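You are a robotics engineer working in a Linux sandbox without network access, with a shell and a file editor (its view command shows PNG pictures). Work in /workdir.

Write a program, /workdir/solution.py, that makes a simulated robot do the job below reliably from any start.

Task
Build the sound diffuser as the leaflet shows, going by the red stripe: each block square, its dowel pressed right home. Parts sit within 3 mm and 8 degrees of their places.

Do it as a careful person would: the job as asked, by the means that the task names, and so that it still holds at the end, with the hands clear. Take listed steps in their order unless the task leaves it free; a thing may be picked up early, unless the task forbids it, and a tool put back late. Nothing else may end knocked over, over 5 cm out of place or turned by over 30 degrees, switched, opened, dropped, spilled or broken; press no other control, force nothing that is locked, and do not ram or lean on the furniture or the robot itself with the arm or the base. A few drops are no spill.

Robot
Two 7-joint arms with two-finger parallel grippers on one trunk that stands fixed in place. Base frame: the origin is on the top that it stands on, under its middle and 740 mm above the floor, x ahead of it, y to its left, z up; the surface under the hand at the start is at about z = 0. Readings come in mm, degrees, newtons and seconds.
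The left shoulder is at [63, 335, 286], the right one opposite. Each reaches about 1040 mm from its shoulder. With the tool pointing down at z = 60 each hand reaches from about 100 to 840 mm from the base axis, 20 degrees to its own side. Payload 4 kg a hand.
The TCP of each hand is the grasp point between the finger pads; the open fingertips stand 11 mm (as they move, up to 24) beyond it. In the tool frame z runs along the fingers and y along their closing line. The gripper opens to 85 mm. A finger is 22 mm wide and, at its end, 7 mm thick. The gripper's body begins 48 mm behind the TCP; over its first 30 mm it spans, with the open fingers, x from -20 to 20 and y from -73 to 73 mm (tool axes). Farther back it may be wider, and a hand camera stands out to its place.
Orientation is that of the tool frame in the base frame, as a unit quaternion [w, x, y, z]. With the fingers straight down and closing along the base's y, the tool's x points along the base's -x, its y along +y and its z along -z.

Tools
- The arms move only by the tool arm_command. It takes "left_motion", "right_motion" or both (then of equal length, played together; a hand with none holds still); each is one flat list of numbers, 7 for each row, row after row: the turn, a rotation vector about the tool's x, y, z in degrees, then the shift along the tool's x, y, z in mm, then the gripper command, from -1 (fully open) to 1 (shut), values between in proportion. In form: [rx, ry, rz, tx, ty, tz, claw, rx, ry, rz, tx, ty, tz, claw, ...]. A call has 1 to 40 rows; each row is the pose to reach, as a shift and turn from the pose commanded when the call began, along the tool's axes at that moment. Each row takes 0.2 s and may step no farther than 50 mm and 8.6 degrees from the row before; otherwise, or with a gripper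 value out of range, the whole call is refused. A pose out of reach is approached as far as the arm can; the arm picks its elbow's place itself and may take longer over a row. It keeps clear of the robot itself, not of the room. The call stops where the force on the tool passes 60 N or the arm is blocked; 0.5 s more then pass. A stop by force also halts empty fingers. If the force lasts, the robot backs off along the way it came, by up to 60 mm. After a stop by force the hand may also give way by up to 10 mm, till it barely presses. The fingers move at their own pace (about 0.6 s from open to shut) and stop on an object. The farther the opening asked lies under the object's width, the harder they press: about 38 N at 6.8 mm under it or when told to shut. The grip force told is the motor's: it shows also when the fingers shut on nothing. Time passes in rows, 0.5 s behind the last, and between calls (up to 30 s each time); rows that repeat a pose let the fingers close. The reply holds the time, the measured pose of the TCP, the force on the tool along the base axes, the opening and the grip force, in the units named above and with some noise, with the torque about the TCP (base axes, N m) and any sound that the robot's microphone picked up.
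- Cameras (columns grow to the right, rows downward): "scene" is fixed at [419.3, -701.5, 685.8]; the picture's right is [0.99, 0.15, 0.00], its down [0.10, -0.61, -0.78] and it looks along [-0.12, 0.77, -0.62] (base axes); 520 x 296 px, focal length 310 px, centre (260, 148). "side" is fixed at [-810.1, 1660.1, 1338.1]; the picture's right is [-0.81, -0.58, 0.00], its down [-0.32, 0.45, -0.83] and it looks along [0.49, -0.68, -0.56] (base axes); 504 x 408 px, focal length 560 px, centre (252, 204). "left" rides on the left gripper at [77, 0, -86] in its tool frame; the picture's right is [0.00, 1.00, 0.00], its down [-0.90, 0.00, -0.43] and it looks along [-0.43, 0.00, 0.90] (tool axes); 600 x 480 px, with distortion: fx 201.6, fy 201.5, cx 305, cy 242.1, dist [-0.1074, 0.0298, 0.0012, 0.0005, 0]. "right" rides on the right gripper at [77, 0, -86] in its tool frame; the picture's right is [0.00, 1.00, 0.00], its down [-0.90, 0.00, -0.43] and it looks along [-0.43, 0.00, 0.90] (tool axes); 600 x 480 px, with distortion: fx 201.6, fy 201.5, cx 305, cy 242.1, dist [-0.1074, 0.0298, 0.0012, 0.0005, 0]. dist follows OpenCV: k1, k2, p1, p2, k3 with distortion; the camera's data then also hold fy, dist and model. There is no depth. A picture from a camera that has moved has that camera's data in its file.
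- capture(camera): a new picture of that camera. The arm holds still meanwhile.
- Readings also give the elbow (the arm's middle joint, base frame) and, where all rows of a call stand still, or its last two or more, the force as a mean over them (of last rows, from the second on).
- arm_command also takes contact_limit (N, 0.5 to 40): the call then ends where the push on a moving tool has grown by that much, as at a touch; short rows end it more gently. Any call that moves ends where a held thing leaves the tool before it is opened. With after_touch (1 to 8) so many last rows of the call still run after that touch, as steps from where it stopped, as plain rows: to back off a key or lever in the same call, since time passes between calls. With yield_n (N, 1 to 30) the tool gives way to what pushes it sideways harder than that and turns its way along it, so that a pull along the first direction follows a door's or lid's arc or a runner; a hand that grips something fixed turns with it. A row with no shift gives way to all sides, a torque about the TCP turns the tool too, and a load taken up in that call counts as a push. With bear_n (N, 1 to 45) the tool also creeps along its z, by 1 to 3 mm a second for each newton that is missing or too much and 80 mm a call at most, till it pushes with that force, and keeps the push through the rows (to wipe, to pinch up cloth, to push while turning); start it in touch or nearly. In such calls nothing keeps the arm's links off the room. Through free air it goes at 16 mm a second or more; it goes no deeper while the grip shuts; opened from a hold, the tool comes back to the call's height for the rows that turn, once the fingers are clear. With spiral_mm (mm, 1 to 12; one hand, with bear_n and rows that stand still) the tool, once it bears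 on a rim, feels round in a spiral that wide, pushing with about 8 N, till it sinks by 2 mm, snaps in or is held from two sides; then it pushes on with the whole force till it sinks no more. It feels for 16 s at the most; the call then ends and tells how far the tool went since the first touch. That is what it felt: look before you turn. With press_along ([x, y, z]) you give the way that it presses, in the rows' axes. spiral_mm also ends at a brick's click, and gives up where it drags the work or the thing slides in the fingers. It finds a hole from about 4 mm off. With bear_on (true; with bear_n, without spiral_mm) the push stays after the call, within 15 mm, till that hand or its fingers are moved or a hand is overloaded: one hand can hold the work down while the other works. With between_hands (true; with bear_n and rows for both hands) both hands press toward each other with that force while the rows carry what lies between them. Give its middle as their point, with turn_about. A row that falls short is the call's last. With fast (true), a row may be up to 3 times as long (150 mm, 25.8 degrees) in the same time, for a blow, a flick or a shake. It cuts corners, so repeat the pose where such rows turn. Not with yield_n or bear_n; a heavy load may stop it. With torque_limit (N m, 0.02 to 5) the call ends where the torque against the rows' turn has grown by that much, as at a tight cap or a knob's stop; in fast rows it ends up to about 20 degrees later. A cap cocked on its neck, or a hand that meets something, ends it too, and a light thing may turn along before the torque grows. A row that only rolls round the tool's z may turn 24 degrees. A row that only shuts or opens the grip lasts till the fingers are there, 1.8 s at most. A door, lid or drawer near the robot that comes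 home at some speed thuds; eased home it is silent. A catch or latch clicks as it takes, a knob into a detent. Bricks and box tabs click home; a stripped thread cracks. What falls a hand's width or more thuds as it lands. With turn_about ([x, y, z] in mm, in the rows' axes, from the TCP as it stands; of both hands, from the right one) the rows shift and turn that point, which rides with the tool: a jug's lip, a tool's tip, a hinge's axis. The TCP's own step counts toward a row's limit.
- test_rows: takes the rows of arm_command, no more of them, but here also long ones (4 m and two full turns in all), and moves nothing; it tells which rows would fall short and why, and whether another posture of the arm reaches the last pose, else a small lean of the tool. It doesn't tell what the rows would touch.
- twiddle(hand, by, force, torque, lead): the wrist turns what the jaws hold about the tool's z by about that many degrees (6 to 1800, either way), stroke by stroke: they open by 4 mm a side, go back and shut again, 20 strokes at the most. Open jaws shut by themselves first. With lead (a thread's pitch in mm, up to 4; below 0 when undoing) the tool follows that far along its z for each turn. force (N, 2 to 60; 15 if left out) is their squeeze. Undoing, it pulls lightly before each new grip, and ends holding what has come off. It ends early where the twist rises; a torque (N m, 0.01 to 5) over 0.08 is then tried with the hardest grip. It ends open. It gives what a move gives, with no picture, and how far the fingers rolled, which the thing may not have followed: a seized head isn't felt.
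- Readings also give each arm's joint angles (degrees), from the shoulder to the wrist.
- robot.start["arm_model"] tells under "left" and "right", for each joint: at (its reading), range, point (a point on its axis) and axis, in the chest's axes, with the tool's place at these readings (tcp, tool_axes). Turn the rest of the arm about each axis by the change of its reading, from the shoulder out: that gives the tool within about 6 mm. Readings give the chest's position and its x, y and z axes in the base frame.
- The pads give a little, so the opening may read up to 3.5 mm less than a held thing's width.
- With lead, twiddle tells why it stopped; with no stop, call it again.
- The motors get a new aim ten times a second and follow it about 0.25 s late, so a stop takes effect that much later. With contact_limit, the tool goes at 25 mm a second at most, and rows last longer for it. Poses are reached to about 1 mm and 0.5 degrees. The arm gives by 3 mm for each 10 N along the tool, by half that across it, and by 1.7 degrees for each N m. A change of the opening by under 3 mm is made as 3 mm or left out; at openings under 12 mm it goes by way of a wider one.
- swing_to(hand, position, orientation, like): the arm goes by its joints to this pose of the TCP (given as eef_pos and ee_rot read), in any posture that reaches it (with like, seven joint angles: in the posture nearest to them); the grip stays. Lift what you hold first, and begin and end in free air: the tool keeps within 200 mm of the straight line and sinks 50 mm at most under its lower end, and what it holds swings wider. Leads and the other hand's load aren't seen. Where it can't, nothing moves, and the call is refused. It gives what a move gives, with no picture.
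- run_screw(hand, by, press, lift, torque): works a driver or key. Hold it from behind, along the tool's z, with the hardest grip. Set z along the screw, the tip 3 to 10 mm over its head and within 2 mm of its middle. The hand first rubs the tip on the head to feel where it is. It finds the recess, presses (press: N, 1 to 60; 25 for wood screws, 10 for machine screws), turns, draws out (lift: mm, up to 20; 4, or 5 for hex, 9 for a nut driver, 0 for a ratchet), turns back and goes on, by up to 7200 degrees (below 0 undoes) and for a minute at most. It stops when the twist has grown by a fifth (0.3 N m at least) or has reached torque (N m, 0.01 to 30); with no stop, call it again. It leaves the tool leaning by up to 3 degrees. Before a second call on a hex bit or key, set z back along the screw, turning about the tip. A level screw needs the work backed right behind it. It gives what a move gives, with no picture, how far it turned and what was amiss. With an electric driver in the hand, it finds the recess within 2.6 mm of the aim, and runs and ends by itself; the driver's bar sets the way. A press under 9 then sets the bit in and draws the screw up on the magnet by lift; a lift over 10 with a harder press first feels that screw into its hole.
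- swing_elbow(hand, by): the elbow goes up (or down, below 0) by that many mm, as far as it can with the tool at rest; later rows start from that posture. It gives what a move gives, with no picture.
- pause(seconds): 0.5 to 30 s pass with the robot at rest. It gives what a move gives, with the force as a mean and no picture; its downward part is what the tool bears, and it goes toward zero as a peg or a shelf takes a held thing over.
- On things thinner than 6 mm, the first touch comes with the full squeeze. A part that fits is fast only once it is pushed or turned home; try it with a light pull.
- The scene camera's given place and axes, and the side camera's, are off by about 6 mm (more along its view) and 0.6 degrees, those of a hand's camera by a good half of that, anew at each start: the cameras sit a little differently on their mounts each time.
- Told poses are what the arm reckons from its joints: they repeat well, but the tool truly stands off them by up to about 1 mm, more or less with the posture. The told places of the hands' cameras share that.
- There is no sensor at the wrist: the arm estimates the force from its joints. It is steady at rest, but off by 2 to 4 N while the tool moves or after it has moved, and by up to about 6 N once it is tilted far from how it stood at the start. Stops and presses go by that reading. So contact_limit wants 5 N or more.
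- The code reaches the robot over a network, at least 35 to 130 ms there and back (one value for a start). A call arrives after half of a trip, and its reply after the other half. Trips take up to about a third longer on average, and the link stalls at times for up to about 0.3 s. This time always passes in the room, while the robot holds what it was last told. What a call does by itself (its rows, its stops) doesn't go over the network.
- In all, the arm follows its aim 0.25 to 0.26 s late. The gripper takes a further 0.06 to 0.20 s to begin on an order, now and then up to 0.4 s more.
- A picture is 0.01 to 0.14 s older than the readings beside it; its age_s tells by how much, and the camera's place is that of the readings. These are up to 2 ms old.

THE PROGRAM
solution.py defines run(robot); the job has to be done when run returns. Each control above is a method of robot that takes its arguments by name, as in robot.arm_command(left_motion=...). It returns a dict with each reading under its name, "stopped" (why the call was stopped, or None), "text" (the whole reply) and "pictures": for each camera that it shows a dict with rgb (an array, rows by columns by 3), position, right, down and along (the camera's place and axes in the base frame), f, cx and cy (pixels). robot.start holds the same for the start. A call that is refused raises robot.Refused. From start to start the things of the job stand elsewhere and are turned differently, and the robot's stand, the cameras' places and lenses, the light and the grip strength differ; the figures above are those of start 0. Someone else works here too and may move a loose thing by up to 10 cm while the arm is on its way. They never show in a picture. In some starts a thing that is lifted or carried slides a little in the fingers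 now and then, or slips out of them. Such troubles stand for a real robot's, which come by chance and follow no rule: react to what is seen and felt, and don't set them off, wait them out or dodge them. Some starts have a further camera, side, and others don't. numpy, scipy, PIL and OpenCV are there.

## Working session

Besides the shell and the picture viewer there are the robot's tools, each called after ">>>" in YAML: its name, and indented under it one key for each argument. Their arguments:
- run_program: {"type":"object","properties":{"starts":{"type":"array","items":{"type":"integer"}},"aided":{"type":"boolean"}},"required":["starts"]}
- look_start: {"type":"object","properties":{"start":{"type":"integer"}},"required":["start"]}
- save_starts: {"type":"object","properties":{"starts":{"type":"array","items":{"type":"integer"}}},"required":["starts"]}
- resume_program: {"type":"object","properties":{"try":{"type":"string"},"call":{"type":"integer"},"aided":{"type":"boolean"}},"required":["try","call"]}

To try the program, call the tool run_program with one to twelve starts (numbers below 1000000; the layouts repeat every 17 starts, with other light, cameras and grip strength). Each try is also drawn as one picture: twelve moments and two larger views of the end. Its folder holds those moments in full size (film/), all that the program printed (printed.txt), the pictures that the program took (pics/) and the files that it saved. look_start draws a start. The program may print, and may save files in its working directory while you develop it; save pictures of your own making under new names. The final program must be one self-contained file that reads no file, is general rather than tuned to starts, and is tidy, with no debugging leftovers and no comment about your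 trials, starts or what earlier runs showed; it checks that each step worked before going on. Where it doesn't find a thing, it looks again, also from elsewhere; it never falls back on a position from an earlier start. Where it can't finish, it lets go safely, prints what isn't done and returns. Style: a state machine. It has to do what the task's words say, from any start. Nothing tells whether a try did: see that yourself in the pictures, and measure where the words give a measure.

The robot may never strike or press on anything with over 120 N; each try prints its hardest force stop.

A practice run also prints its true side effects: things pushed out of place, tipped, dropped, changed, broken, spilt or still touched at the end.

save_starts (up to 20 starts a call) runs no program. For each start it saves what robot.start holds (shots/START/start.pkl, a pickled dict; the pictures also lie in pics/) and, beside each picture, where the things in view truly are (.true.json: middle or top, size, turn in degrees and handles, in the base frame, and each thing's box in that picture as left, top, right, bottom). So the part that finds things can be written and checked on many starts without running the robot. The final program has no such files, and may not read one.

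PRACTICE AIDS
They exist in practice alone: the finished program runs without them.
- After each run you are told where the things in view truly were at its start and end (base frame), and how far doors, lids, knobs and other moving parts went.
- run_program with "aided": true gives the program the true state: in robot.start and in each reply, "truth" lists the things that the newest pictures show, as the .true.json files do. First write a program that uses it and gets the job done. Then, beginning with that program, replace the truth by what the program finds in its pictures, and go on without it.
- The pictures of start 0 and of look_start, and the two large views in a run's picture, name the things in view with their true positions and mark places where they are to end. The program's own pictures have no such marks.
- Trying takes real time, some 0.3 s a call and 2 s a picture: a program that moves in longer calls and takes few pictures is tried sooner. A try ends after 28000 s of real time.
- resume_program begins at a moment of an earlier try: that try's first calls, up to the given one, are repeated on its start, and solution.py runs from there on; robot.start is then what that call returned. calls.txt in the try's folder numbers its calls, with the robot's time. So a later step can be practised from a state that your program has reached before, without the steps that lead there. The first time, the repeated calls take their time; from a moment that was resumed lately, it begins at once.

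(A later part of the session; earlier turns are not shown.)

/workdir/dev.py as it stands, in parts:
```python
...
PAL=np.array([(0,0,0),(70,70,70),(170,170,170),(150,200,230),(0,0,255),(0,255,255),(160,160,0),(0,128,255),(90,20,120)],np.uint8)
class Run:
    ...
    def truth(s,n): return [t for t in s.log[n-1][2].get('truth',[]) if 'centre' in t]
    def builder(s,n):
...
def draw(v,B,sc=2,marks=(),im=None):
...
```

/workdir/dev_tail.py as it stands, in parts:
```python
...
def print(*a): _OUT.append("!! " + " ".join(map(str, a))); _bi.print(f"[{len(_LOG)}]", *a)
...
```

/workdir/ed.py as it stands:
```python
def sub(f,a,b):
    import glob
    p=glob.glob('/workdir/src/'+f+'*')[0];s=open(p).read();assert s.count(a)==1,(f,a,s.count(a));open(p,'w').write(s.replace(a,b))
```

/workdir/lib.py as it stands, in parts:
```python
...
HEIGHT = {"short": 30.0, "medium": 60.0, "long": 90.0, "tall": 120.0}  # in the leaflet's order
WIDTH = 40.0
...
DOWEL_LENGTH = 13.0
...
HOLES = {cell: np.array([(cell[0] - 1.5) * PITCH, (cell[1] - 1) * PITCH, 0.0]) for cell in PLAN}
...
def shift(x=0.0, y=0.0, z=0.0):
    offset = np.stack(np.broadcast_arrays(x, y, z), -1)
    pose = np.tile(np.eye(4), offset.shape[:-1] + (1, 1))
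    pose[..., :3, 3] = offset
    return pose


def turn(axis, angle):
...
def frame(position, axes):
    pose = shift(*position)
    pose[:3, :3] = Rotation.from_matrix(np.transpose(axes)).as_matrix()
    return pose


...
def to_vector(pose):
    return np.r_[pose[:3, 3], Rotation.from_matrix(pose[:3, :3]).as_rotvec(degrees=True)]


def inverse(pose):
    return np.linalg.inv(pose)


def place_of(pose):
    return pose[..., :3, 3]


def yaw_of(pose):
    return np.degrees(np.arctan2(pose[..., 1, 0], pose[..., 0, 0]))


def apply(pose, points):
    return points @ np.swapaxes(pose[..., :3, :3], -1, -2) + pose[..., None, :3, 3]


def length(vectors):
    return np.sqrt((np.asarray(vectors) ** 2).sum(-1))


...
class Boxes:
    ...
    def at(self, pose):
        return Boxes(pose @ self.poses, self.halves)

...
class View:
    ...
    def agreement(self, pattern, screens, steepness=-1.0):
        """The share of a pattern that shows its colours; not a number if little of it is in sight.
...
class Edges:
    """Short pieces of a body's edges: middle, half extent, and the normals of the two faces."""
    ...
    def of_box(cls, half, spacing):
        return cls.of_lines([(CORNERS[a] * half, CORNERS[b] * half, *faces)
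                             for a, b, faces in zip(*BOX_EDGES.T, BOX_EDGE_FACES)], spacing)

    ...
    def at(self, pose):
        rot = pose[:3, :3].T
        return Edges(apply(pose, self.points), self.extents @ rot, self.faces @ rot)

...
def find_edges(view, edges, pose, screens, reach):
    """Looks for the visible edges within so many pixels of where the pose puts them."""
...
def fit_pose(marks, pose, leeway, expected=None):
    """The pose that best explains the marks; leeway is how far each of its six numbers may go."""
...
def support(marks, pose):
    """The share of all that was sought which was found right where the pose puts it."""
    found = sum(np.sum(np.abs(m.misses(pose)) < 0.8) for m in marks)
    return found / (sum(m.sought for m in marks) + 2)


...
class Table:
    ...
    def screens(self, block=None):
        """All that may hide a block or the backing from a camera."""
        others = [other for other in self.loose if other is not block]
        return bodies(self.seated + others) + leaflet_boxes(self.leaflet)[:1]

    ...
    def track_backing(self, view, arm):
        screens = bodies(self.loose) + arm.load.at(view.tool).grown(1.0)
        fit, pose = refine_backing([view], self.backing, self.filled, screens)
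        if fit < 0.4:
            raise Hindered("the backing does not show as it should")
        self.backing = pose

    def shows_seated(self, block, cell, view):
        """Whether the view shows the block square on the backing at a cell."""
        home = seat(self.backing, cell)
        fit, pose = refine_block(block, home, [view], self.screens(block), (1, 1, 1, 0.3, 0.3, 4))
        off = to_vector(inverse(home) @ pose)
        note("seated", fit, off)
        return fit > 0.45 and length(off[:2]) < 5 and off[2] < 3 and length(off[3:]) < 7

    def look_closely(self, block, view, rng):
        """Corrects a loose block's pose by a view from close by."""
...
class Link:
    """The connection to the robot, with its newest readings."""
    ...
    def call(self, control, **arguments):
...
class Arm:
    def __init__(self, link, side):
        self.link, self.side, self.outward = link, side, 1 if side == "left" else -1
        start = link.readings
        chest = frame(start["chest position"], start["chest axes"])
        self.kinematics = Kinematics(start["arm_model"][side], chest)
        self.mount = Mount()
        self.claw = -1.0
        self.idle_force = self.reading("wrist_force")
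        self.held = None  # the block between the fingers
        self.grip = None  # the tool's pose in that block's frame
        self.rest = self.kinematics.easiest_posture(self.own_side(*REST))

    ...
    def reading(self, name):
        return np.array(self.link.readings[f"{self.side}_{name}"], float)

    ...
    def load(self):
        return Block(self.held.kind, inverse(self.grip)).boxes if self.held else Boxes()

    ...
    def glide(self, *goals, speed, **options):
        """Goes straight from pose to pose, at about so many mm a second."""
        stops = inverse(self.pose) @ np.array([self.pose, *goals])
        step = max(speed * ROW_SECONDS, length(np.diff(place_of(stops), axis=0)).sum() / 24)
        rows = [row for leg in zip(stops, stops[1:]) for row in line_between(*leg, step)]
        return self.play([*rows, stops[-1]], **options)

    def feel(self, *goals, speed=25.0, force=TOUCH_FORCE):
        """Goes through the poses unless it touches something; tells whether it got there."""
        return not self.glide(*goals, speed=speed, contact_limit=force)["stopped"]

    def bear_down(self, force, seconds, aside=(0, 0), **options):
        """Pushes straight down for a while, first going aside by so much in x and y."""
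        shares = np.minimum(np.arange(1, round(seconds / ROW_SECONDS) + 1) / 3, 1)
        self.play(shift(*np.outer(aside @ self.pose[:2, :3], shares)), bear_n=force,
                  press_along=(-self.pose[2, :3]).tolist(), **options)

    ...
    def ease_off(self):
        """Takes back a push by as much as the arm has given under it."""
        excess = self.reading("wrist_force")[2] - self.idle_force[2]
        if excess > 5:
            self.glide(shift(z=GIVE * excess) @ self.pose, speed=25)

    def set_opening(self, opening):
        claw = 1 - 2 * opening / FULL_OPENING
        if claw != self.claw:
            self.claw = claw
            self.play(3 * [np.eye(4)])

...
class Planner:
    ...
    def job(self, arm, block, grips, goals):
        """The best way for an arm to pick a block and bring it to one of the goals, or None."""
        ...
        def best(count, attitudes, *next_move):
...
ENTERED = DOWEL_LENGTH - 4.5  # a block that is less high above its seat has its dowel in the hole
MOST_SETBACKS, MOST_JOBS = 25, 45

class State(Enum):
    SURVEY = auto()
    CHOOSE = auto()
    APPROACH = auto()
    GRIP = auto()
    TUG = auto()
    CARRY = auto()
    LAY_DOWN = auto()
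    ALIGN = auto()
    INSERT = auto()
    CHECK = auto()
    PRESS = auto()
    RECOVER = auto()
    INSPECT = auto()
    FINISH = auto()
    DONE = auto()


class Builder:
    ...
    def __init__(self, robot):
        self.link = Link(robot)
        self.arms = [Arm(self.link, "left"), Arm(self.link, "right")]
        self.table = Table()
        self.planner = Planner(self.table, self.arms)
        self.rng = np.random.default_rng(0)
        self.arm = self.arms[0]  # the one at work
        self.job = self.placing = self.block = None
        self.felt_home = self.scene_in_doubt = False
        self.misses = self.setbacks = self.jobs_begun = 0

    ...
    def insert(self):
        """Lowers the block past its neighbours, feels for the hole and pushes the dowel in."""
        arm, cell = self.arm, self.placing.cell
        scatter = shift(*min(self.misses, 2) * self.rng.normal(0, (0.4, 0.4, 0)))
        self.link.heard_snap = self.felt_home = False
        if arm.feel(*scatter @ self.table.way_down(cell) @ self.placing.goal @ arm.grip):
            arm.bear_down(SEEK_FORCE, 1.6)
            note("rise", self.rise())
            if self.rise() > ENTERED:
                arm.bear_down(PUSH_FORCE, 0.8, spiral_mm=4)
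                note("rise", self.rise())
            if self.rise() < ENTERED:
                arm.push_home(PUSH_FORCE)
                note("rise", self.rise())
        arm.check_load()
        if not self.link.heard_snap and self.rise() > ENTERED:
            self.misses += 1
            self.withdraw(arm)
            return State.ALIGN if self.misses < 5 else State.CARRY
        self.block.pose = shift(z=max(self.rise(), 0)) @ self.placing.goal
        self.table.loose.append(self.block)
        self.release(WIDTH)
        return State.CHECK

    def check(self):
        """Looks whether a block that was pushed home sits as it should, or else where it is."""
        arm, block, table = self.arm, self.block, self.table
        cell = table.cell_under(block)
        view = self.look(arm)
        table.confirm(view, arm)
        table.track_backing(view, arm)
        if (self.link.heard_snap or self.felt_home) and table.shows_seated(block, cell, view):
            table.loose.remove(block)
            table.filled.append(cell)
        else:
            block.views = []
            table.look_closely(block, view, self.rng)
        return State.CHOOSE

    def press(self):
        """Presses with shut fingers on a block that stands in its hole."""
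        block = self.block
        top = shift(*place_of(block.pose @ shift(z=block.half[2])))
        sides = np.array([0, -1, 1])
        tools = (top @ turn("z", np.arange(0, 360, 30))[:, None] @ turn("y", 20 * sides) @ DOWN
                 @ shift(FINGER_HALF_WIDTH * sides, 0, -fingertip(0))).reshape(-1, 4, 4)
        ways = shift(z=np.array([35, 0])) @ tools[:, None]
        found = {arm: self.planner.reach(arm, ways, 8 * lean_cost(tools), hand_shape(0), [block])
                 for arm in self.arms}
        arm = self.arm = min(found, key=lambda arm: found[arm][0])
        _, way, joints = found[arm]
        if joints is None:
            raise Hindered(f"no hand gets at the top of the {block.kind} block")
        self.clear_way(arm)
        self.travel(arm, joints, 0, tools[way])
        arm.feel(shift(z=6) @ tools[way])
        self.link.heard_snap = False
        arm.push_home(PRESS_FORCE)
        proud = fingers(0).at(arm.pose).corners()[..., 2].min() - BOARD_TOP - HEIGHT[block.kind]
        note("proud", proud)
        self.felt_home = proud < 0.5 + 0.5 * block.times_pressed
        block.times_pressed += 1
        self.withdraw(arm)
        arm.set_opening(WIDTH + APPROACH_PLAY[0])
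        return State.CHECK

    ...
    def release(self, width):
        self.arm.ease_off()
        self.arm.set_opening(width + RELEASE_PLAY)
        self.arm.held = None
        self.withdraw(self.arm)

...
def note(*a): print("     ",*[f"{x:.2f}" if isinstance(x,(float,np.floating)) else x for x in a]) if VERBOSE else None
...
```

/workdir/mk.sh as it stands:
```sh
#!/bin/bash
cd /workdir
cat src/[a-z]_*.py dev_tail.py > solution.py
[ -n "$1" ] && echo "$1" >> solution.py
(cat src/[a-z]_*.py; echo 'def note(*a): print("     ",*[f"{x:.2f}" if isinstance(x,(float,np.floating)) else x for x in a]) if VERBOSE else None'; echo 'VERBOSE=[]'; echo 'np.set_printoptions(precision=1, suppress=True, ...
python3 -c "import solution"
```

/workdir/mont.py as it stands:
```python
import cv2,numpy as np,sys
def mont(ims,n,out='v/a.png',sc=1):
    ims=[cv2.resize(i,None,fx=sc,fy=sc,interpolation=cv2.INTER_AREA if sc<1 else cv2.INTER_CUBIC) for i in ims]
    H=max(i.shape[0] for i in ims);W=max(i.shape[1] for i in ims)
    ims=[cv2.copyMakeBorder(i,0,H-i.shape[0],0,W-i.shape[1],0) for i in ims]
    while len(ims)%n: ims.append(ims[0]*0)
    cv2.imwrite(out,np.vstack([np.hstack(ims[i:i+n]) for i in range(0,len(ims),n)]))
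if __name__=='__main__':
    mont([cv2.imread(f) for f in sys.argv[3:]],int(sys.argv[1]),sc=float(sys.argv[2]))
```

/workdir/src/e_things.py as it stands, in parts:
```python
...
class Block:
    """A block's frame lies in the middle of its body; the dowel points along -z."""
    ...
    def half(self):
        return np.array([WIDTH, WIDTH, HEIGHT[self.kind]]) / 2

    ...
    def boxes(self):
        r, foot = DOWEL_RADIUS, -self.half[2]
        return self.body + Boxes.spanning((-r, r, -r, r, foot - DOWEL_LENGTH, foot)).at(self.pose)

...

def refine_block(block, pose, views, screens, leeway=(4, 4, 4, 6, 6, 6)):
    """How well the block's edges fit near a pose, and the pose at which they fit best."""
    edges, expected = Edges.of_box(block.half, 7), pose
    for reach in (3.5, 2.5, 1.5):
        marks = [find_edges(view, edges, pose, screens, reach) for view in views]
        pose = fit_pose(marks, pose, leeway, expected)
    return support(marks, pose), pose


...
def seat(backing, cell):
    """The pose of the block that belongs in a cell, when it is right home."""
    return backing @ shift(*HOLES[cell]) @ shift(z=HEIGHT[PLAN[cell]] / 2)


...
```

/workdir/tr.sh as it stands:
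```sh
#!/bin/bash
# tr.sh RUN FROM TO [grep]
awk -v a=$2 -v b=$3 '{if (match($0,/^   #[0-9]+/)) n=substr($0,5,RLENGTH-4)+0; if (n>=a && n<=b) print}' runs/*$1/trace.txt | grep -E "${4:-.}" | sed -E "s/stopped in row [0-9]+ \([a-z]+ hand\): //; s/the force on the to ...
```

```bash
cd /workdir && ./tr.sh 015_start27 366 392; cat > t_tilt.py <<'E'
from dev import *
import re
# for each insertion of a long or tall block: how the tool strayed, and the block's final error
for d in sorted(d for a in sys.argv[1:] for d in glob.glob('runs/'+a)):
    R=Run(os.path.basename(d));T=R.truth(max(R.snap));ns=sorted(R.snap)
    for n,m in zip(ns,ns[1:]):
        k=R.snap[n]
        if k['state']!='align' or R.snap[m]['state']!='check' or k['held'] not in ('long','tall'): continue
        side=k['side'];phi=np.degrees(np.arccos(-k['grip'][2,2]))
        def pose(i): r=R.log[i][2];return frame(r[side+'_eef_pos'],Rotation.from_quat(np.roll(r[side+'_ee_rot'],-1)).as_matrix().T)
        I=[i for i in range(n,m) if 'bear_n' in R.log[i][1]]
        p0,p1=pose(I[0]-1),pose(I[-1])
        g=R.snap[m]['goal'];ax=g[:3,:3]
        T=R.truth(m);B=[t for t in T if 'backing' in t['name']]
        C=[t for t in T if t['name']==k['held']+' block' and length(place_of(g)-t['centre'])<20]
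        if not B or not C: continue
        P=shift(*B[0]['centre'])@turn('z',B[0]['yaw']);e=(np.array(C[0]['centre'])-apply(P,HOLES[k['cell']][None])[0])@ax
        rot=Rotation.from_matrix(p1[:3,:3]@p0[:3,:3].T).as_rotvec(degrees=True)@ax
        s=np.sign((p0[:3,2]@ax)[0]+1e-9)
        if phi>25 or length(e[:2])>1.4: print(d[5:],n,k['held'],f"phi {phi:.0f} stray",((place_of(p1)-place_of(p0))@ax)[:2]*s,'rot',rot[:2]*s,'err',e[:2]*s,'tilt',C[0]['tilt'],len(I))
E
python3 t_tilt.py '015_*' '013_*'
```

```text
 #366 pic right
 close tall 0.96 0.95 [ 0.3 -0.4 -0.1 0.1 -0.1 -0.1]
== grip t=743 #366
 #367 r <8 [493.2, -590.4, 32.4] F[-0.2, -1.6, 0.8] o61.9 err[-0.4 0.3 -0.2] 0.34
 #368 r [493.3, -590.5, 32.6] F[-0.3, -1.3, 1.0] o39.9 
 #369 r <15 [493.4, -591.0, 68.5] F[-2.0, -1.8, -1.3] o39.9 err[ 0.1 -0.5 -0.1] 0.15
 #371 pic right
 grip 45.53 [-0.6 0.1 -1. 0.6 -0.3 -0.1]
== carry t=752 #371
 #372 swing r [281.1, -117.5, 373.0] F[0.7, 1.2, 0.4] o39.9 5.0 
 #373 swing r [167.4, -97.2, 292.9] F[-1.6, 2.9, 1.9] o39.9 5.3 
== align t=764 #373
 #375 pic right
 grip 38.30 [ 3.4 -0.2 0. -0.5 -2. 0.1]
 backing 0.88 [(0, 0), (54, 54)] [ 224.5 -119.2 19.7] -89.99
 #376 r <8 [167.6, -96.4, 239.4] F[-0.5, 3.2, 1.4] o39.9 err[-0. 0.5 -0.6] 0.37
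 #378 pic right
 grip 41.17 [-0.6 -0.2 1. -0.2 1.4 -0.1]
 backing 0.90 [(2, 2), (43, 45)] [ 224.5 -119. 19.7] -90.18
== insert t=769 #378
 #379 r <8 [167.1, -98.3, 154.6] F[-2.2, 2.1, 1.0] o39.9 err[ 0.2 -0.7 -0. ] 0.25
 #380 r {'bear_n': 10.0} [166.6, -98.6, 150.5] F[-2.2, 2.6, 8.0] o39.9 
 rise 14.02
 #381 r {'bear_n': 23.0} [164.2, -99.9, 140.2] F[-0.1, 1.3, 1.3] o39.9 sank
 rise 4.36
 #382 r {'bear_n': 23.0} [165.6, -100.0, 135.9] F[0.1, 2.7, 20.1] o39.9 snap 
 rise 0.41
 #383 r [165.9, -100.0, 136.1] F[1.2, 2.5, 4.0] o39.9 err[ 0.3 0. -6.3] 0.43
 #384 r [165.9, -99.9, 136.0] F[-1.3, 1.4, 1.4] o52.1 
 #385 r <15 [164.5, -99.6, 183.6] F[-1.3, 2.1, -0.4] o52.1 err[-1.4 0.3 -0.4] 0.67
== check t=791 #385
 #387 pic right
 backing 0.75 [(0, 0), (43, 50)] [ 224.9 -119. 19.6] -90.16
 seated 0.77 [ 1.4 -0.2 0.1 0.3 0.9 1.3]
== choose t=792 #387
== inspect t=792 #387
 #388 swing r [274.4, -243.2, 440.4] F[-1.8, 4.1, 1.9] o52.1 0.3 
 #389 swing r [215.5, -119.1, 259.8] F[-0.5, -1.6, -0.5] o52.1 1.0 
 #390 r [215.5, -119.0, 259.9] F[-0.5, -1.7, -0.5] o85.1 
 #392 pic right
== finish t=803 #392
013_start12 249 long phi 48 stray [0.1 0. ] rot [ 0.3 -0.4] err [-2.1 -0. ] tilt 2 4
013_start12 294 long phi 48 stray [ 0.1 -0.5] rot [ 0.  -0.8] err [0.4 0.3] tilt 0 2
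013_start15 253 tall phi 30 stray [ 1.  -0.2] rot [ 0.1 -0.8] err [-0.2  0.6] tilt 0 2
013_start15 298 tall phi 29 stray [-1.4 -1.5] rot [ 0.2 -0.6] err [-2.3 -0.3] tilt 1 2
013_start16 255 long phi 46 stray [-4.7 -0.9] rot [ 0.  -1.6] err [-0.9 -0.6] tilt 1 2
013_start16 293 tall phi 46 stray [-0.3 -1.1] rot [-0.4 -0.8] err [2.1 0.3] tilt 1 2
013_start16 338 tall phi 45 stray [-0.7  0.5] rot [ 0.2 -0.1] err [-0.2 -0.1] tilt 0 2
013_start20 279 tall phi 1 stray [0.6 0.7] rot [ 0.1 -0.1] err [ 1.5 -0.1] tilt 0 2
013_start20 356 tall phi 46 stray [-0.9 -0.5] rot [ 0.2 -2.1] err [-0.9  0.4] tilt 1 2
013_start23 299 long phi 16 stray [ 0.5 -0.9] rot [ 0.2 -0.1] err [-1.4 -0.1] tilt 1 2
013_start25 249 long phi 60 stray [ 1.7 -0.6] rot [-0.1 -0.3] err [-0.6 -0.1] tilt 0 2
013_start28 272 long phi 59 stray [-0.1  0.3] rot [ 0.2 -0.9] err [0.6 0.3] tilt 1 2
013_start28 297 tall phi 75 stray [1.2 0.2] rot [ 0.3 -1.7] err [1.  0.5] tilt 1 2
013_start28 321 tall phi 60 stray [0.9 1.2] rot [-0.  -0.9] err [-0.   0.4] tilt 0 2
013_start29 233 long phi 29 stray [-0.1  0.6] rot [ 0.3 -0.2] err [ 0.6 -0.3] tilt 0 2
013_start32 258 tall phi 30 stray [-1.  -1.9] rot [ 0.3 -0.6] err [ 0.5 -0.7] tilt 0 2
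013_start32 301 tall phi 30 stray [-0.1  0.4] rot [-0.  -0.4] err [-0.5  0.3] tilt 1 2
013_start33 304 long phi 44 stray [-2.  0.] rot [ 0.5 -1.4] err [-0.8 -0.5] tilt 1 2
013_start33 328 tall phi 45 stray [-0.  -0.2] rot [-0.3 -0.8] err [0.4 0.4] tilt 0 3
013_start33 429 tall phi 41 stray [-0.9 -0.2] rot [-0.  -0.3] err [-0.5 -0.6] tilt 0 2
013_start36 210 long phi 47 stray [ 1.3 -0.6] rot [-0.4 -0.7] err [-0.4 -0.4] tilt 0 2
013_start36 235 long phi 60 stray [-0.   0.3] rot [ 0.1 -1.1] err [-0.4 -0.8] tilt 1 2
013_start36 317 tall phi 60 stray [-0.6  0.1] rot [ 0.1 -0.8] err [ 1.3 -0.3] tilt 1 2
015_start21 234 long phi 45 stray [1.  0.2] rot [ 0.  -0.6] err [ 0.9 -0. ] tilt 0 2
015_start21 259 tall phi 30 stray [-0.1 -0.4] rot [-0.1 -0.2] err [-0.7 -0.4] tilt 0 2
015_start21 286 tall phi 75 stray [ 1.3 -0. ] rot [-0.2 -1.5] err [0.1 0.7] tilt 0 2
015_start22 234 long phi 75 stray [-0.7 -0. ] rot [-0.2 -2.2] err [-0.6 -0.1] tilt 1 2
015_start22 257 tall phi 0 stray [-0.5 -2.1] rot [ 0.7 -0.1] err [-0.8 -1.4] tilt 1 2
015_start24 215 long phi 45 stray [ 2.  -0.2] rot [ 0.  -0.2] err [-0.2  0. ] tilt 1 2
015_start24 239 long phi 54 stray [-0.6 -0. ] rot [-0.  -0.6] err [-0.5  0.3] tilt 0 2
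015_start24 326 tall phi 46 stray [0.8 0.1] rot [ 0.2 -0.5] err [0.7 0.5] tilt 0 2
015_start26 366 tall phi 46 stray [ 2.2 -0.6] rot [-0.1 -1. ] err [-0.5 -0.3] tilt 0 2
015_start27 378 tall phi 58 stray [-1.5 -1.7] rot [ 1.2 -3.6] err [-2. -2.] tilt 2 3
015_start29 230 long phi 46 stray [-2.5 -1.2] rot [-0.3 -1.8] err [-1.6 -0.8] tilt 2 5
015_start29 280 tall phi 46 stray [1.7 0.1] rot [-0.1 -0.6] err [ 0.4 -0.3] tilt 0 2
015_start29 325 tall phi 26 stray [-0.5 -0.2] rot [-0.3 -0.4] err [-0.3  0.6] tilt 1 2
015_start30 295 long phi 47 stray [-0. -0.] rot [ 0.  -1.1] err [ 0.1 -0.3] tilt 0 2
015_start30 362 tall phi 47 stray [-3.3 -3. ] rot [ 0.2 -5.7] err [-0.2 -0.4] tilt 2 3
015_start31 196 long phi 0 stray [ 2.5 -0.8] rot [ 0.  -0.3] err [2.2 0.3] tilt 2 2
015_start31 269 tall phi 61 stray [1.4 1. ] rot [ 0.3 -4.7] err [0.4 0.4] tilt 0 2
015_start31 294 tall phi 30 stray [ 0.2 -0.4] rot [ 0.1 -0.7] err [ 0.6 -0.2] tilt 0 2
015_start34 206 long phi 29 stray [ 1.4 -0.7] rot [-0.1 -0.8] err [-0.  -0.3] tilt 0 2
015_start34 232 long phi 60 stray [ 1.8 -0.1] rot [ 0.  -1.2] err [-0.1  1. ] tilt 0 2
015_start34 283 tall phi 61 stray [2.3 1. ] rot [ 0.4 -1.2] err [-0.9  0.8] tilt 0 2
015_start35 229 long phi 46 stray [-0.3  0.2] rot [ 0.1 -0.4] err [-0.2  0.6] tilt 1 2
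015_start35 278 tall phi 75 stray [0.3 0.1] rot [-0.1 -0.1] err [-0.2 -0.2] tilt 0 2
015_start43 321 tall phi 0 stray [-0.7 -1.1] rot [ 0.3 -0.3] err [ 1.5 -0.7] tilt 1 2
015_start43 369 tall phi 45 stray [-1.   0.1] rot [ 0.  -0.5] err [0.5 0.7] tilt 0 2
015_start46 237 long phi 45 stray [-0.3  0.3] rot [ 0.2 -0.4] err [ 0.4 -0.7] tilt 0 2
015_start46 285 tall phi 45 stray [ 1.2 -1.4] rot [-0.3 -1. ] err [0.4 0.7] tilt 0 2
015_start46 332 tall phi 45 stray [-0.5 -0.4] rot [ 0.4 -0.5] err [-0.6 -0.3] tilt 1 2
```

```bash
cd /workdir && cat > mkprobe.sh <<'E'
#!/bin/bash
# mkprobe.sh RUN < body
cp lib.py solution.py
python3 - $1 <<'P'
import pickle,sys
s,_,_=pickle.load(open(f'runs/{sys.argv[1]}/log.pkl','rb'))
open('solution.py','a').write("\nMODEL="+repr(s['arm_model'])+"""
def arm_of(robot,side):
    link=Link(robot); link.readings={"arm_model":MODEL,**robot.start}
    return Arm(link,side)
def truth(a,name,near):
    r=a.link.call("capture",camera=a.side)
    print([(t["centre"],t["tilt"],t["foot_top_z"]) for t in r["truth"] if (name in t["name"] and length(np.array(t["centre"])-near)<30) or "backing" in t["name"]], place_of(a.pose), a.reading("wrist_force"))
""")
P
E
chmod +x mkprobe.sh; ./mkprobe.sh 015_start27; cat >> solution.py <<'E'
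def run(robot):
    a=arm_of(robot,"right");a.claw=1;N=np.array([183,-97,74])
    truth(a,"tall",N)
    p=a.pose
    a.glide(shift(3.5,3.5,0)@p,speed=10);truth(a,"tall",N)
    a.set_opening(52);truth(a,"tall",N)
    a.set_opening(0);truth(a,"tall",N)
    a.bear_down(23,2);truth(a,"tall",N)
    a.ease_off();a.set_opening(52);truth(a,"tall",N)
    a.link.call("pause",seconds=20);truth(a,"tall",N)
E
```

```text
(no output)
```

>>> resume_program:
  try: "015_start27"
  call: 383
  aided: true

```text
start 27: the program ran to its end; ended at 818 s after 14 calls; force stops 0; side effects: none; picture: runs/016_start27/film.png
truly, at the start (base frame, mm): diffuser backing middle [225.0, -117.0, 10.0], turned -90.0 degrees; long block middle [282.0, 110.0, 59.0], turned -95.0 degrees; tall block middle [371.0, 153.0, 74.0], turned -95.0 degrees; short block middle [70.0, 149.0, 22.0], turned 145.0 degrees; medium block middle [193.0, 0.0, 36.0], turned 5.0 degrees; short block middle [104.0, -491.0, 22.0], turned -172.0 degrees; medium block middle [290.0, -380.0, 44.0], turned -90.0 degrees; long block middle [362.0, 53.0, 59.0], turned -95.0 degrees; short block middle [184.0, -256.0, 19.0], turned -8.0 degrees; tall block middle [470.0, -532.0, 20.0], turned 22.0 degrees; long block middle [375.0, -330.0, 59.0], turned -90.0 degrees; diffuser leaflet middle [559.0, -91.0, 133.0], turned -84.0 degrees; block stand middle [290.0, -380.0, 10.0], turned -90.0 degrees; block rack middle [282.0, 110.0, 10.0], turned -95.0 degrees
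truly, at the end (base frame, mm): diffuser backing middle [225.0, -118.0, 10.0], turned -90.0 degrees; long block middle [183.0, -139.0, 59.0], turned -90.0 degrees; tall block middle [267.0, -140.0, 74.0], turned -90.0 degrees; short block middle [225.0, -97.0, 29.0], turned 90.0 degrees; medium block middle [225.0, -55.0, 44.0], turned -90.0 degrees; short block middle [183.0, -55.0, 29.0], turned 1.0 degrees; medium block middle [225.0, -139.0, 44.0], turned 0.0 degrees; long block middle [267.0, -97.0, 59.0], turned -89.0 degrees; short block middle [266.0, -181.0, 29.0], turned -90.0 degrees; tall block middle [182.0, -98.0, 74.0], turned 0.0 degrees; long block middle [224.0, -181.0, 59.0], turned -90.0 degrees; block rack middle [282.0, 110.0, 10.0], turned -95.0 degrees; pink synthesizer lead middle [296.0, 481.0, 10.0]; block stand middle [290.0, -380.0, 10.0], turned -90.0 degrees; yellow synthesizer lead middle [296.0, 423.0, 10.0]; small lead board middle [320.0, 423.0, 4.0], turned -90.0 degrees
[([225.0, -118.0, 10.0], 0, [0.0, 20.0]), ([181.0, -99.0, 74.0], 2, [7.0, 142.0])] [ 166.1 -100.   136.3] [1.2 2.5 4. ]
[([225.0, -118.0, 10.0], 0, [0.0, 20.0]), ([181.0, -98.0, 74.0], 1, [7.0, 141.0])] [167.6 -98.1 136.3] [-1.5 -1.8  5. ]
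[([225.0, -118.0, 10.0], 0, [0.0, 20.0]), ([181.0, -98.0, 74.0], 1, [7.0, 141.0])] [167.6 -98.1 136.3] [-0.5  1.2  1. ]
[([225.0, -118.0, 10.0], 0, [0.0, 20.0]), ([182.0, -98.0, 74.0], 1, [7.0, 141.0])] [167.6 -98.1 136.3] [-0.5  1.1  1.3]
[([225.0, -118.0, 10.0], 0, [0.0, 20.0]), ([183.0, -98.0, 74.0], 1, [7.0, 140.0])] [169.4 -98.7 134.7] [-1.3  2.8 22.7]
[([225.0, -118.0, 10.0], 0, [0.0, 20.0]), ([182.0, -98.0, 74.0], 1, [7.0, 140.0])] [169.3 -98.5 134.7] [-1.7  1.6  2.2]
[([225.0, -118.0, 10.0], 0, [0.0, 20.0]), ([182.0, -98.0, 74.0], 1, [7.0, 140.0])] [169.2 -98.5 134.7] [-1.5  1.8  2.3]
```

```bash
cd /workdir && cat > t_tilt2.py <<'E'
from dev import *
O=[]
for d in sorted(d for a in sys.argv[1:] for d in glob.glob('runs/'+a)):
    R=Run(os.path.basename(d));ns=sorted(R.snap)
    for n,m in zip(ns,ns[1:]):
        k=R.snap[n]
        if k['state']!='align' or R.snap[m]['state']!='check' or k['held'] not in ('long','tall'): continue
        side=k['side'];phi=np.degrees(np.arccos(-k['grip'][2,2]))
        def pose(i): r=R.log[i][2];return frame(r[side+'_eef_pos'],Rotation.from_quat(np.roll(r[side+'_ee_rot'],-1)).as_matrix().T)
        I=[i for i in range(n,m) if 'bear_n' in R.log[i][1]]
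        g=R.snap[m]['goal'];ax=g[:3,:3];p1=pose(I[-1]+1);ideal=g@R.snap[m]['grip']
        T=R.truth(m);B=[t for t in T if 'backing' in t['name']]
        C=[t for t in T if t['name']==k['held']+' block' and length(place_of(g)-t['centre'])<20]
        if not B or not C: continue
        b,v=R.builder(m);t=b.table;t.track_backing(v,b.arm)
        P=shift(*B[0]['centre'])@turn('z',yaw_of(t.backing));e=(np.array(C[0]['centre'])-apply(P,HOLES[k['cell']][None])[0])@ax
        blk=b.block;h=blk.half[2]+6
        foot=seat(t.backing,k['cell'])@shift(z=-h);edges=Edges.of_box(blk.half,7).at(shift(z=h));p=foot
        for reach in (5,3.5,2.5,1.5):
            mk=[find_edges(v,edges,p,t.screens(blk),reach)];p=fit_pose(mk,p,(.3,.3,.5,2,2,3),foot)
        vis=(place_of(p@shift(z=h))-place_of(foot))@ax
        st=(place_of(p1)-place_of(ideal))@ax
        O.append([*e[:2],*vis[:2],*st,C[0]['tilt'],phi])
        if length(e[:2])>1.5 or length(vis[:2])>1.2 or C[0]['tilt']>1: print(d[5:],n,k['held'],f"phi {phi:.0f} stray",st,'vis',vis[:2],'err',e[:2],'tilt',C[0]['tilt'])
O=np.array(O);print(len(O));np.set_printoptions(precision=2)
for i in (0,1):
    print('sd',O[:,i].std(),'vis',np.polyfit(O[:,2+i],O[:,i],1),np.corrcoef(O[:,2+i],O[:,i])[0,1],'stray',np.polyfit(O[:,4+i],O[:,i],1),np.corrcoef(O[:,4+i],O[:,i])[0,1],'vis-stray',np.polyfit(O[:,4+i],O[:,2+i],1),np.corrcoef(O[:,4+i],O[:,2+i])[0,1])
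for tl in (0,1,2): s=O[O[:,7]==tl];print(tl,len(s),np.percentile(length(s[:,2:4]),[10,50,90]),np.percentile(length(s[:,4:6]),[10,50,90]))
E
python3 t_tilt2.py '015_*' '013_*'
```

```text
013_start12 249 long phi 48 stray [0.3 0.1 1.4] vis [-1.6  0.2] err [-1.9 -0. ] tilt 2
013_start15 298 tall phi 29 stray [-1.  -0.4  0.3] vis [-1.4  0. ] err [-1.9 -0.5] tilt 1
013_start16 293 tall phi 46 stray [-0.7  0.1 -0.1] vis [1.7 0.1] err [1.9 0.4] tilt 1
015_start22 257 tall phi 0 stray [-0.  -2.  -0.3] vis [-0.5 -0.6] err [-0.9 -1.4] tilt 1
015_start24 215 long phi 45 stray [ 1.6 -0.2 -0.4] vis [ 1.2 -0. ] err [0.4 0. ] tilt 1
015_start27 378 tall phi 58 stray [-1.  -2.4 -0.5] vis [-1.9 -1.9] err [-2.1 -2.1] tilt 2
015_start29 230 long phi 46 stray [-1.5 -1.2  1. ] vis [-1.9 -0.3] err [-1.7 -0.7] tilt 2
015_start30 362 tall phi 47 stray [-3.  -3.2 -0.8] vis [-1.5 -1.1] err [-0.4 -0.7] tilt 2
015_start31 196 long phi 0 stray [-2.7  0.2 -2.5] vis [-1.5  0.1] err [-2.3 -0. ] tilt 2
015_start34 283 tall phi 61 stray [ 2.3  0.6 -0.9] vis [-2.   0.2] err [-1.   0.6] tilt 0
015_start35 183 long phi 0 stray [ 2.9 -1.4  0.1] vis [ 1.4 -1.1] err [ 0.9 -0.9] tilt 2
115
sd 0.6914649363247655 vis [ 0.79 -0.09] 0.7111941430796918 stray [ 0.23 -0.16] 0.35763929863795324 vis-stray [ 0.24 -0.09] 0.41381087344324596
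sd 0.5346266543829781 vis [0.87 0.05] 0.4986785109710444 stray [0.25 0.05] 0.3109978611207331 vis-stray [ 0.29 -0.  ] 0.6342355626055325
0 81 [0.07 0.25 0.51] [0.36 0.75 1.55]
1 28 [0.46 0.81 1.18] [0.52 0.93 1.74]
2 6 [1.56 1.79 2.32] [1.1  2.66 3.81]
```

```bash
cd /workdir && cat > e1.py <<'E'
from ed import sub
sub('e_','''def refine_block(block, pose, views, screens, leeway=(4, 4, 4, 6, 6, 6)):
    """How well the block's edges fit near a pose, and the pose at which they fit best."""
    edges, expected = Edges.of_box(block.half, 7), pose
    for reach in (3.5, 2.5, 1.5):
        marks = [find_edges(view, edges, pose, screens, reach) for view in views]
        pose = fit_pose(marks, pose, leeway, expected)
    return support(marks, pose), pose
''','''def fit_edges(edges, pose, views, screens, leeway, reaches=(3.5, 2.5, 1.5)):
    """How well the edges fit near a pose, and the pose at which they fit best."""
    expected = pose
    for reach in reaches:
        marks = [find_edges(view, edges, pose, screens, reach) for view in views]
        pose = fit_pose(marks, pose, leeway, expected)
    return support(marks, pose), pose


def refine_block(block, pose, views, screens):
    return fit_edges(Edges.of_box(block.half, 7), pose, views, screens, (4, 4, 4, 6, 6, 6))


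def refine_seated_block(block, home, view, screens):
    """Fits a block that can only lean and turn about its dowel."""
    body = shift(z=block.half[2] + DOWEL_LENGTH / 2)
    fit, dowel = fit_edges(Edges.of_box(block.half, 7).at(body), home @ inverse(body), [view], screens,
                           (0.3, 0.3, 1, 2, 2, 4), (5, 3.5, 2.5, 1.5))
    return fit, dowel @ body
''')
sub('f_','''        """Whether the view shows the block square on the backing at a cell."""
        home = seat(self.backing, cell)
        fit, pose = refine_block(block, home, [view], self.screens(block), (1, 1, 1, 0.3, 0.3, 4))
        off = to_vector(inverse(home) @ pose)
        note("seated", fit, off)
        return fit > 0.45 and length(off[:2]) < 5 and off[2] < 3 and length(off[3:]) < 7
''','''        """The block's pose if the view shows it home at a cell, or else None."""
        home = seat(self.backing, cell)
        fit, pose = refine_seated_block(block, home, view, self.screens(block))
        off = to_vector(inverse(home) @ pose)
        note("seated", fit, off)
        near = length(off[:2]) < 5 and off[2] < 3 and length(off[3:]) < 7
        return pose if fit > 0.45 and near else None
''')
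sub('f_','def shows_seated(','def seated_pose(')
sub('j_','''        if (self.link.heard_snap or self.felt_home) and table.shows_seated(block, cell, view):
            table.loose.remove(block)
            table.filled.append(cell)
        else:
            block.views = []
            table.look_closely(block, view, self.rng)
        return State.CHOOSE
''','''        went_home = cell and (self.link.heard_snap or self.felt_home)
        pose = table.seated_pose(block, cell, view) if went_home else None
        if pose is None:
            block.views = []
            table.look_closely(block, view, self.rng)
            return State.CHOOSE
        block.pose = pose
        if self.regrips_left and length(pose[:2, 3] - seat(table.backing, cell)[:2, 3]) > MOST_LEAN:
            return State.STRAIGHTEN
        table.loose.remove(block)
        table.filled.append(cell)
        return State.CHOOSE

    def straighten(self):
        """Grips a block again that went home aslant, and draws its top over its dowel."""
        arm, block = self.arm, self.block
        self.regrips_left -= 1
        if arm.feel(self.last_hold):
            arm.set_opening(0)
            goal = arm.pose[:2, 3] - HEIGHT[block.kind] * block.pose[:2, 2]
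            for _ in range(3):
                arm.glide(shift(*np.clip(goal - arm.pose[:2, 3], -3, 3)) @ arm.pose, speed=10)
        self.release(WIDTH)
        return State.CHECK
''')
sub('j_','''    CHECK = auto()
''','''    CHECK = auto()
    STRAIGHTEN = auto()
''')
sub('j_','''MOST_SETBACKS, MOST_JOBS''','''MOST_LEAN = 1.4  # mm that a seated block's middle may be aside of its hole
MOST_SETBACKS, MOST_JOBS''')
sub('j_','''        self.table.loose.append(self.block)
        self.release(WIDTH)
''','''        self.table.loose.append(self.block)
        self.regrips_left = 2
        self.release(WIDTH)
''')
sub('j_','''        block = self.block
        top = shift(''','''        block, self.regrips_left = self.block, 0
        top = shift(''')
sub('j_','''        self.arm.ease_off()
''','''        self.arm.ease_off()
        self.last_hold = self.arm.pose
''')
sub('j_','''self.job = self.placing = self.block = None''','''self.job = self.placing = self.block = self.last_hold = None''')
sub('j_','''self.misses = self.setbacks = self.jobs_begun = 0''','''self.misses = self.setbacks = self.jobs_begun = self.regrips_left = 0''')
E
python3 e1.py && ./mk.sh && cat > t_x.py <<'E'
from dev import *
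O=[]
for d in sorted(d for a in sys.argv[1:] for d in glob.glob('runs/'+a)):
    R=Run(os.path.basename(d));ns=sorted(R.snap)
    for n,m in zip(ns,ns[1:]):
        k=R.snap[n]
        if k['state']!='align' or R.snap[m]['state']!='check': continue
        b,v=R.builder(m);t=b.table
        try: t.track_backing(v,b.arm)
        except Hindered: print('backing',d,m)
        home=seat(t.backing,k['cell']);fit,p=refine_seated_block(b.block,home,v,t.screens(b.block));off=to_vector(inverse(home)@p);O.append([fit,*off])
        if fit<0.65 or length(off[:2])>1.4 or abs(off[2])>1.5 or length(off[3:])>3: print(d[5:],m,k['held'],round(fit,2),off)
print(len(O))
E
python3 t_x.py '015_*' '013_*' '012_*'; ./tr.sh 015_start26 300 325 'JOB|!!|confirm|close|grip '; ./tr.sh 015_start30 110 128 'JOB|!!|confirm|close|grip '
```

```text
012_start10 286 tall 0.94 [ 1.5 -0.  -0.7 -0.   1.3  0.5]
012_start10 312 tall 0.85 [ 1.1 -1.4  0.5  0.7  1.1  0.2]
012_start14 71 short 0.83 [ 0.1  0.3  1.6 -0.8  0.3 -1.2]
012_start6 97 short 0.46 [-0.4  0.7  0.4 -1.6 -0.8 -4.2]
012_start7 301 tall 0.88 [-1.9 -0.1  0.3  0.1 -1.6 -0.4]
012_start8 312 long 0.96 [-0.8 -2.1  3.   2.1 -0.7 -0.6]
013_start12 259 long 0.89 [ 0.2  1.6  0.3 -2.   0.4  0.4]
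013_start15 305 tall 0.93 [-1.5  0.   0.2 -0.  -1.3  0.6]
013_start16 301 tall 0.88 [ 1.7  0.1  0.1 -0.1  1.4  1.4]
013_start28 145 medium 0.91 [ 0.  -1.4  0.7  2.1 -0.  -0.3]
015_start26 145 short 0.43 [ 0.3 -0.2  0.1  0.7  0.9  1.2]
015_start27 257 medium 0.93 [-0.6  1.5  2.8 -2.6 -1.   0.4]
015_start27 387 tall 0.9 [ 1.9 -2.   1.   1.8  1.6  0.2]
015_start29 241 long 0.94 [-0.3  2.1  0.9 -2.3 -0.4  0.6]
015_start30 371 tall 0.9 [ 1.  -1.6  0.7  1.8  1.   0.6]
015_start31 125 short 0.85 [-0.6 -0.3  3.6  0.7 -2.3  0.1]
015_start31 204 long 0.92 [-0.1 -1.6  0.2  1.7 -0.   0.3]
015_start34 291 tall 0.89 [-0.2 -2.   0.4  1.2 -0.1 -0.1]
015_start35 190 long 0.94 [-1.3  1.1  0.4 -1.2 -1.1  0.3]
351
JOB tall [ 518.7 -371.1 21. ] axis[1. 0. 0.] right cost 13.7 phi 60 cam 0.9 lean 30 open 62.0 -> [ 416. -112. 20.]
 close tall 0.81 0.81 [ 0.5 -0.3 -0.5 0.2 -0.3 -0.2]
== grip t=602 #306
 grip 32.34 [ 0.4 -0.1 0.1 0.2 0.4 -0.1]
 grip 10.13 [ 0.4 1.1 0.1 0.8 -0.2 -0. ]
 confirm a tall block [ 416.1 -112. 19.8] 0.33
!! lay_down: a tall block is not where it was
 grip 20.84 [-0.5 0.1 0.5 -0.1 -0.1 -0. ]
 grip 23.56 [ 0. 0. -0.1 0. 0.4 -0.1]
 confirm a short block [366.8 3.9 35.4] 0.74
JOB medium [188.1 232.1 51.5] axis[ 0. -0. 1.] right cost 1.9 phi 0 cam 0.0 lean 1 open 62.0 -> (2, 1)
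 confirm the backing [301.9 43.3 20.3] 0.46
!! approach: the backing is not where it was
```

```bash
cd /workdir && sed -i 's/(0.3, 0.3, 1, 2, 2, 4), (5/(0.3, 0.3, 0.5, 2, 2, 4), (5/' src/e_things.py && ./mk.sh && cat > t_x.py <<'E'
from dev import *
ims=[]
for r,n in (('015_start26',322),('015_start30',127),('015_start26',145)):
    R=Run(r);n=min(R.snap,key=lambda k:abs(k-n));b,v=R.builder(n)
    lab=draw(v,b.table.boxes(),1,im=PAL[v.labels].copy())
    ims+=[v.lens['rgb'][:380,:,::-1],lab[:380]]
mont(ims,2)
E
python3 t_x.py
```

```text
(no output)
```

View /workdir/v/a.png

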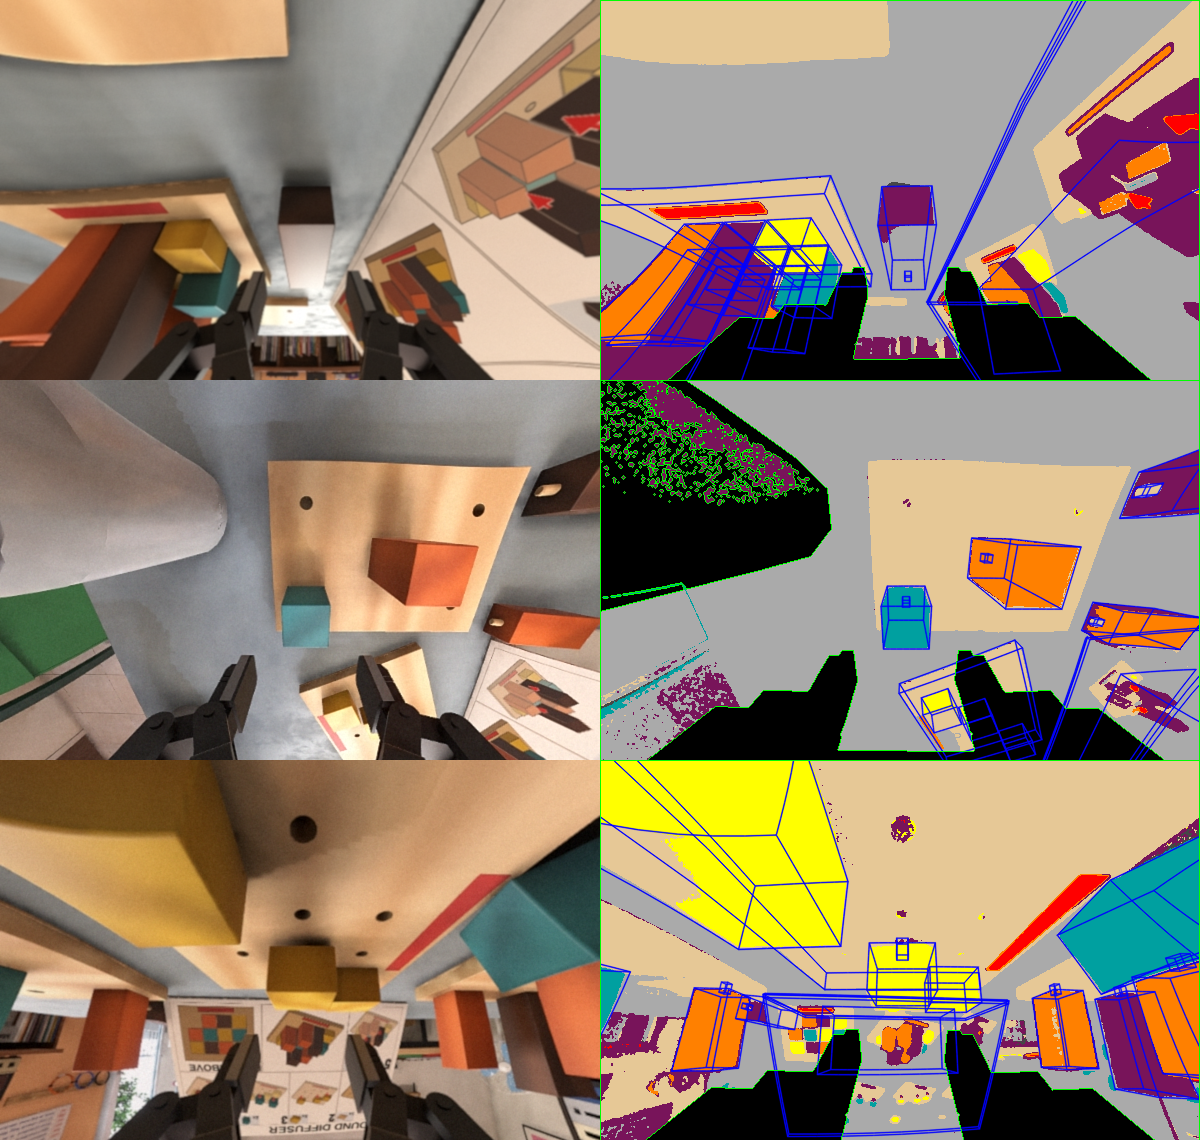

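```bash
cd /workdir && cat > e1.py <<'E'
from ed import sub
sub('f_','return pose if fit > 0.45 and near','return pose if fit > 0.4 and near')
sub('f_','''        if fit < 0.45 or view.agreement(Block(block.kind, pose).pattern, screens) < 0.25:
''','''        off_colour = view.agreement(Block(block.kind, pose).pattern, screens) < 0.25
        if fit < 0.45 or (off_colour and refine_block(block, pose, [view], screens)[0] < 0.65):
''')
sub('j_','''            self.table.look_closely(block, view, self.rng)
            self.job = self''','''            try:
                self.table.look_closely(block, view, self.rng)
            except Hindered:
                self.planner.setbacks.append(block.pose @ self.job.grip)
                raise
            self.job = self''')
E
python3 e1.py && ./mk.sh 'MOST_LEAN = 0.6'
```

```text
(no output)
```

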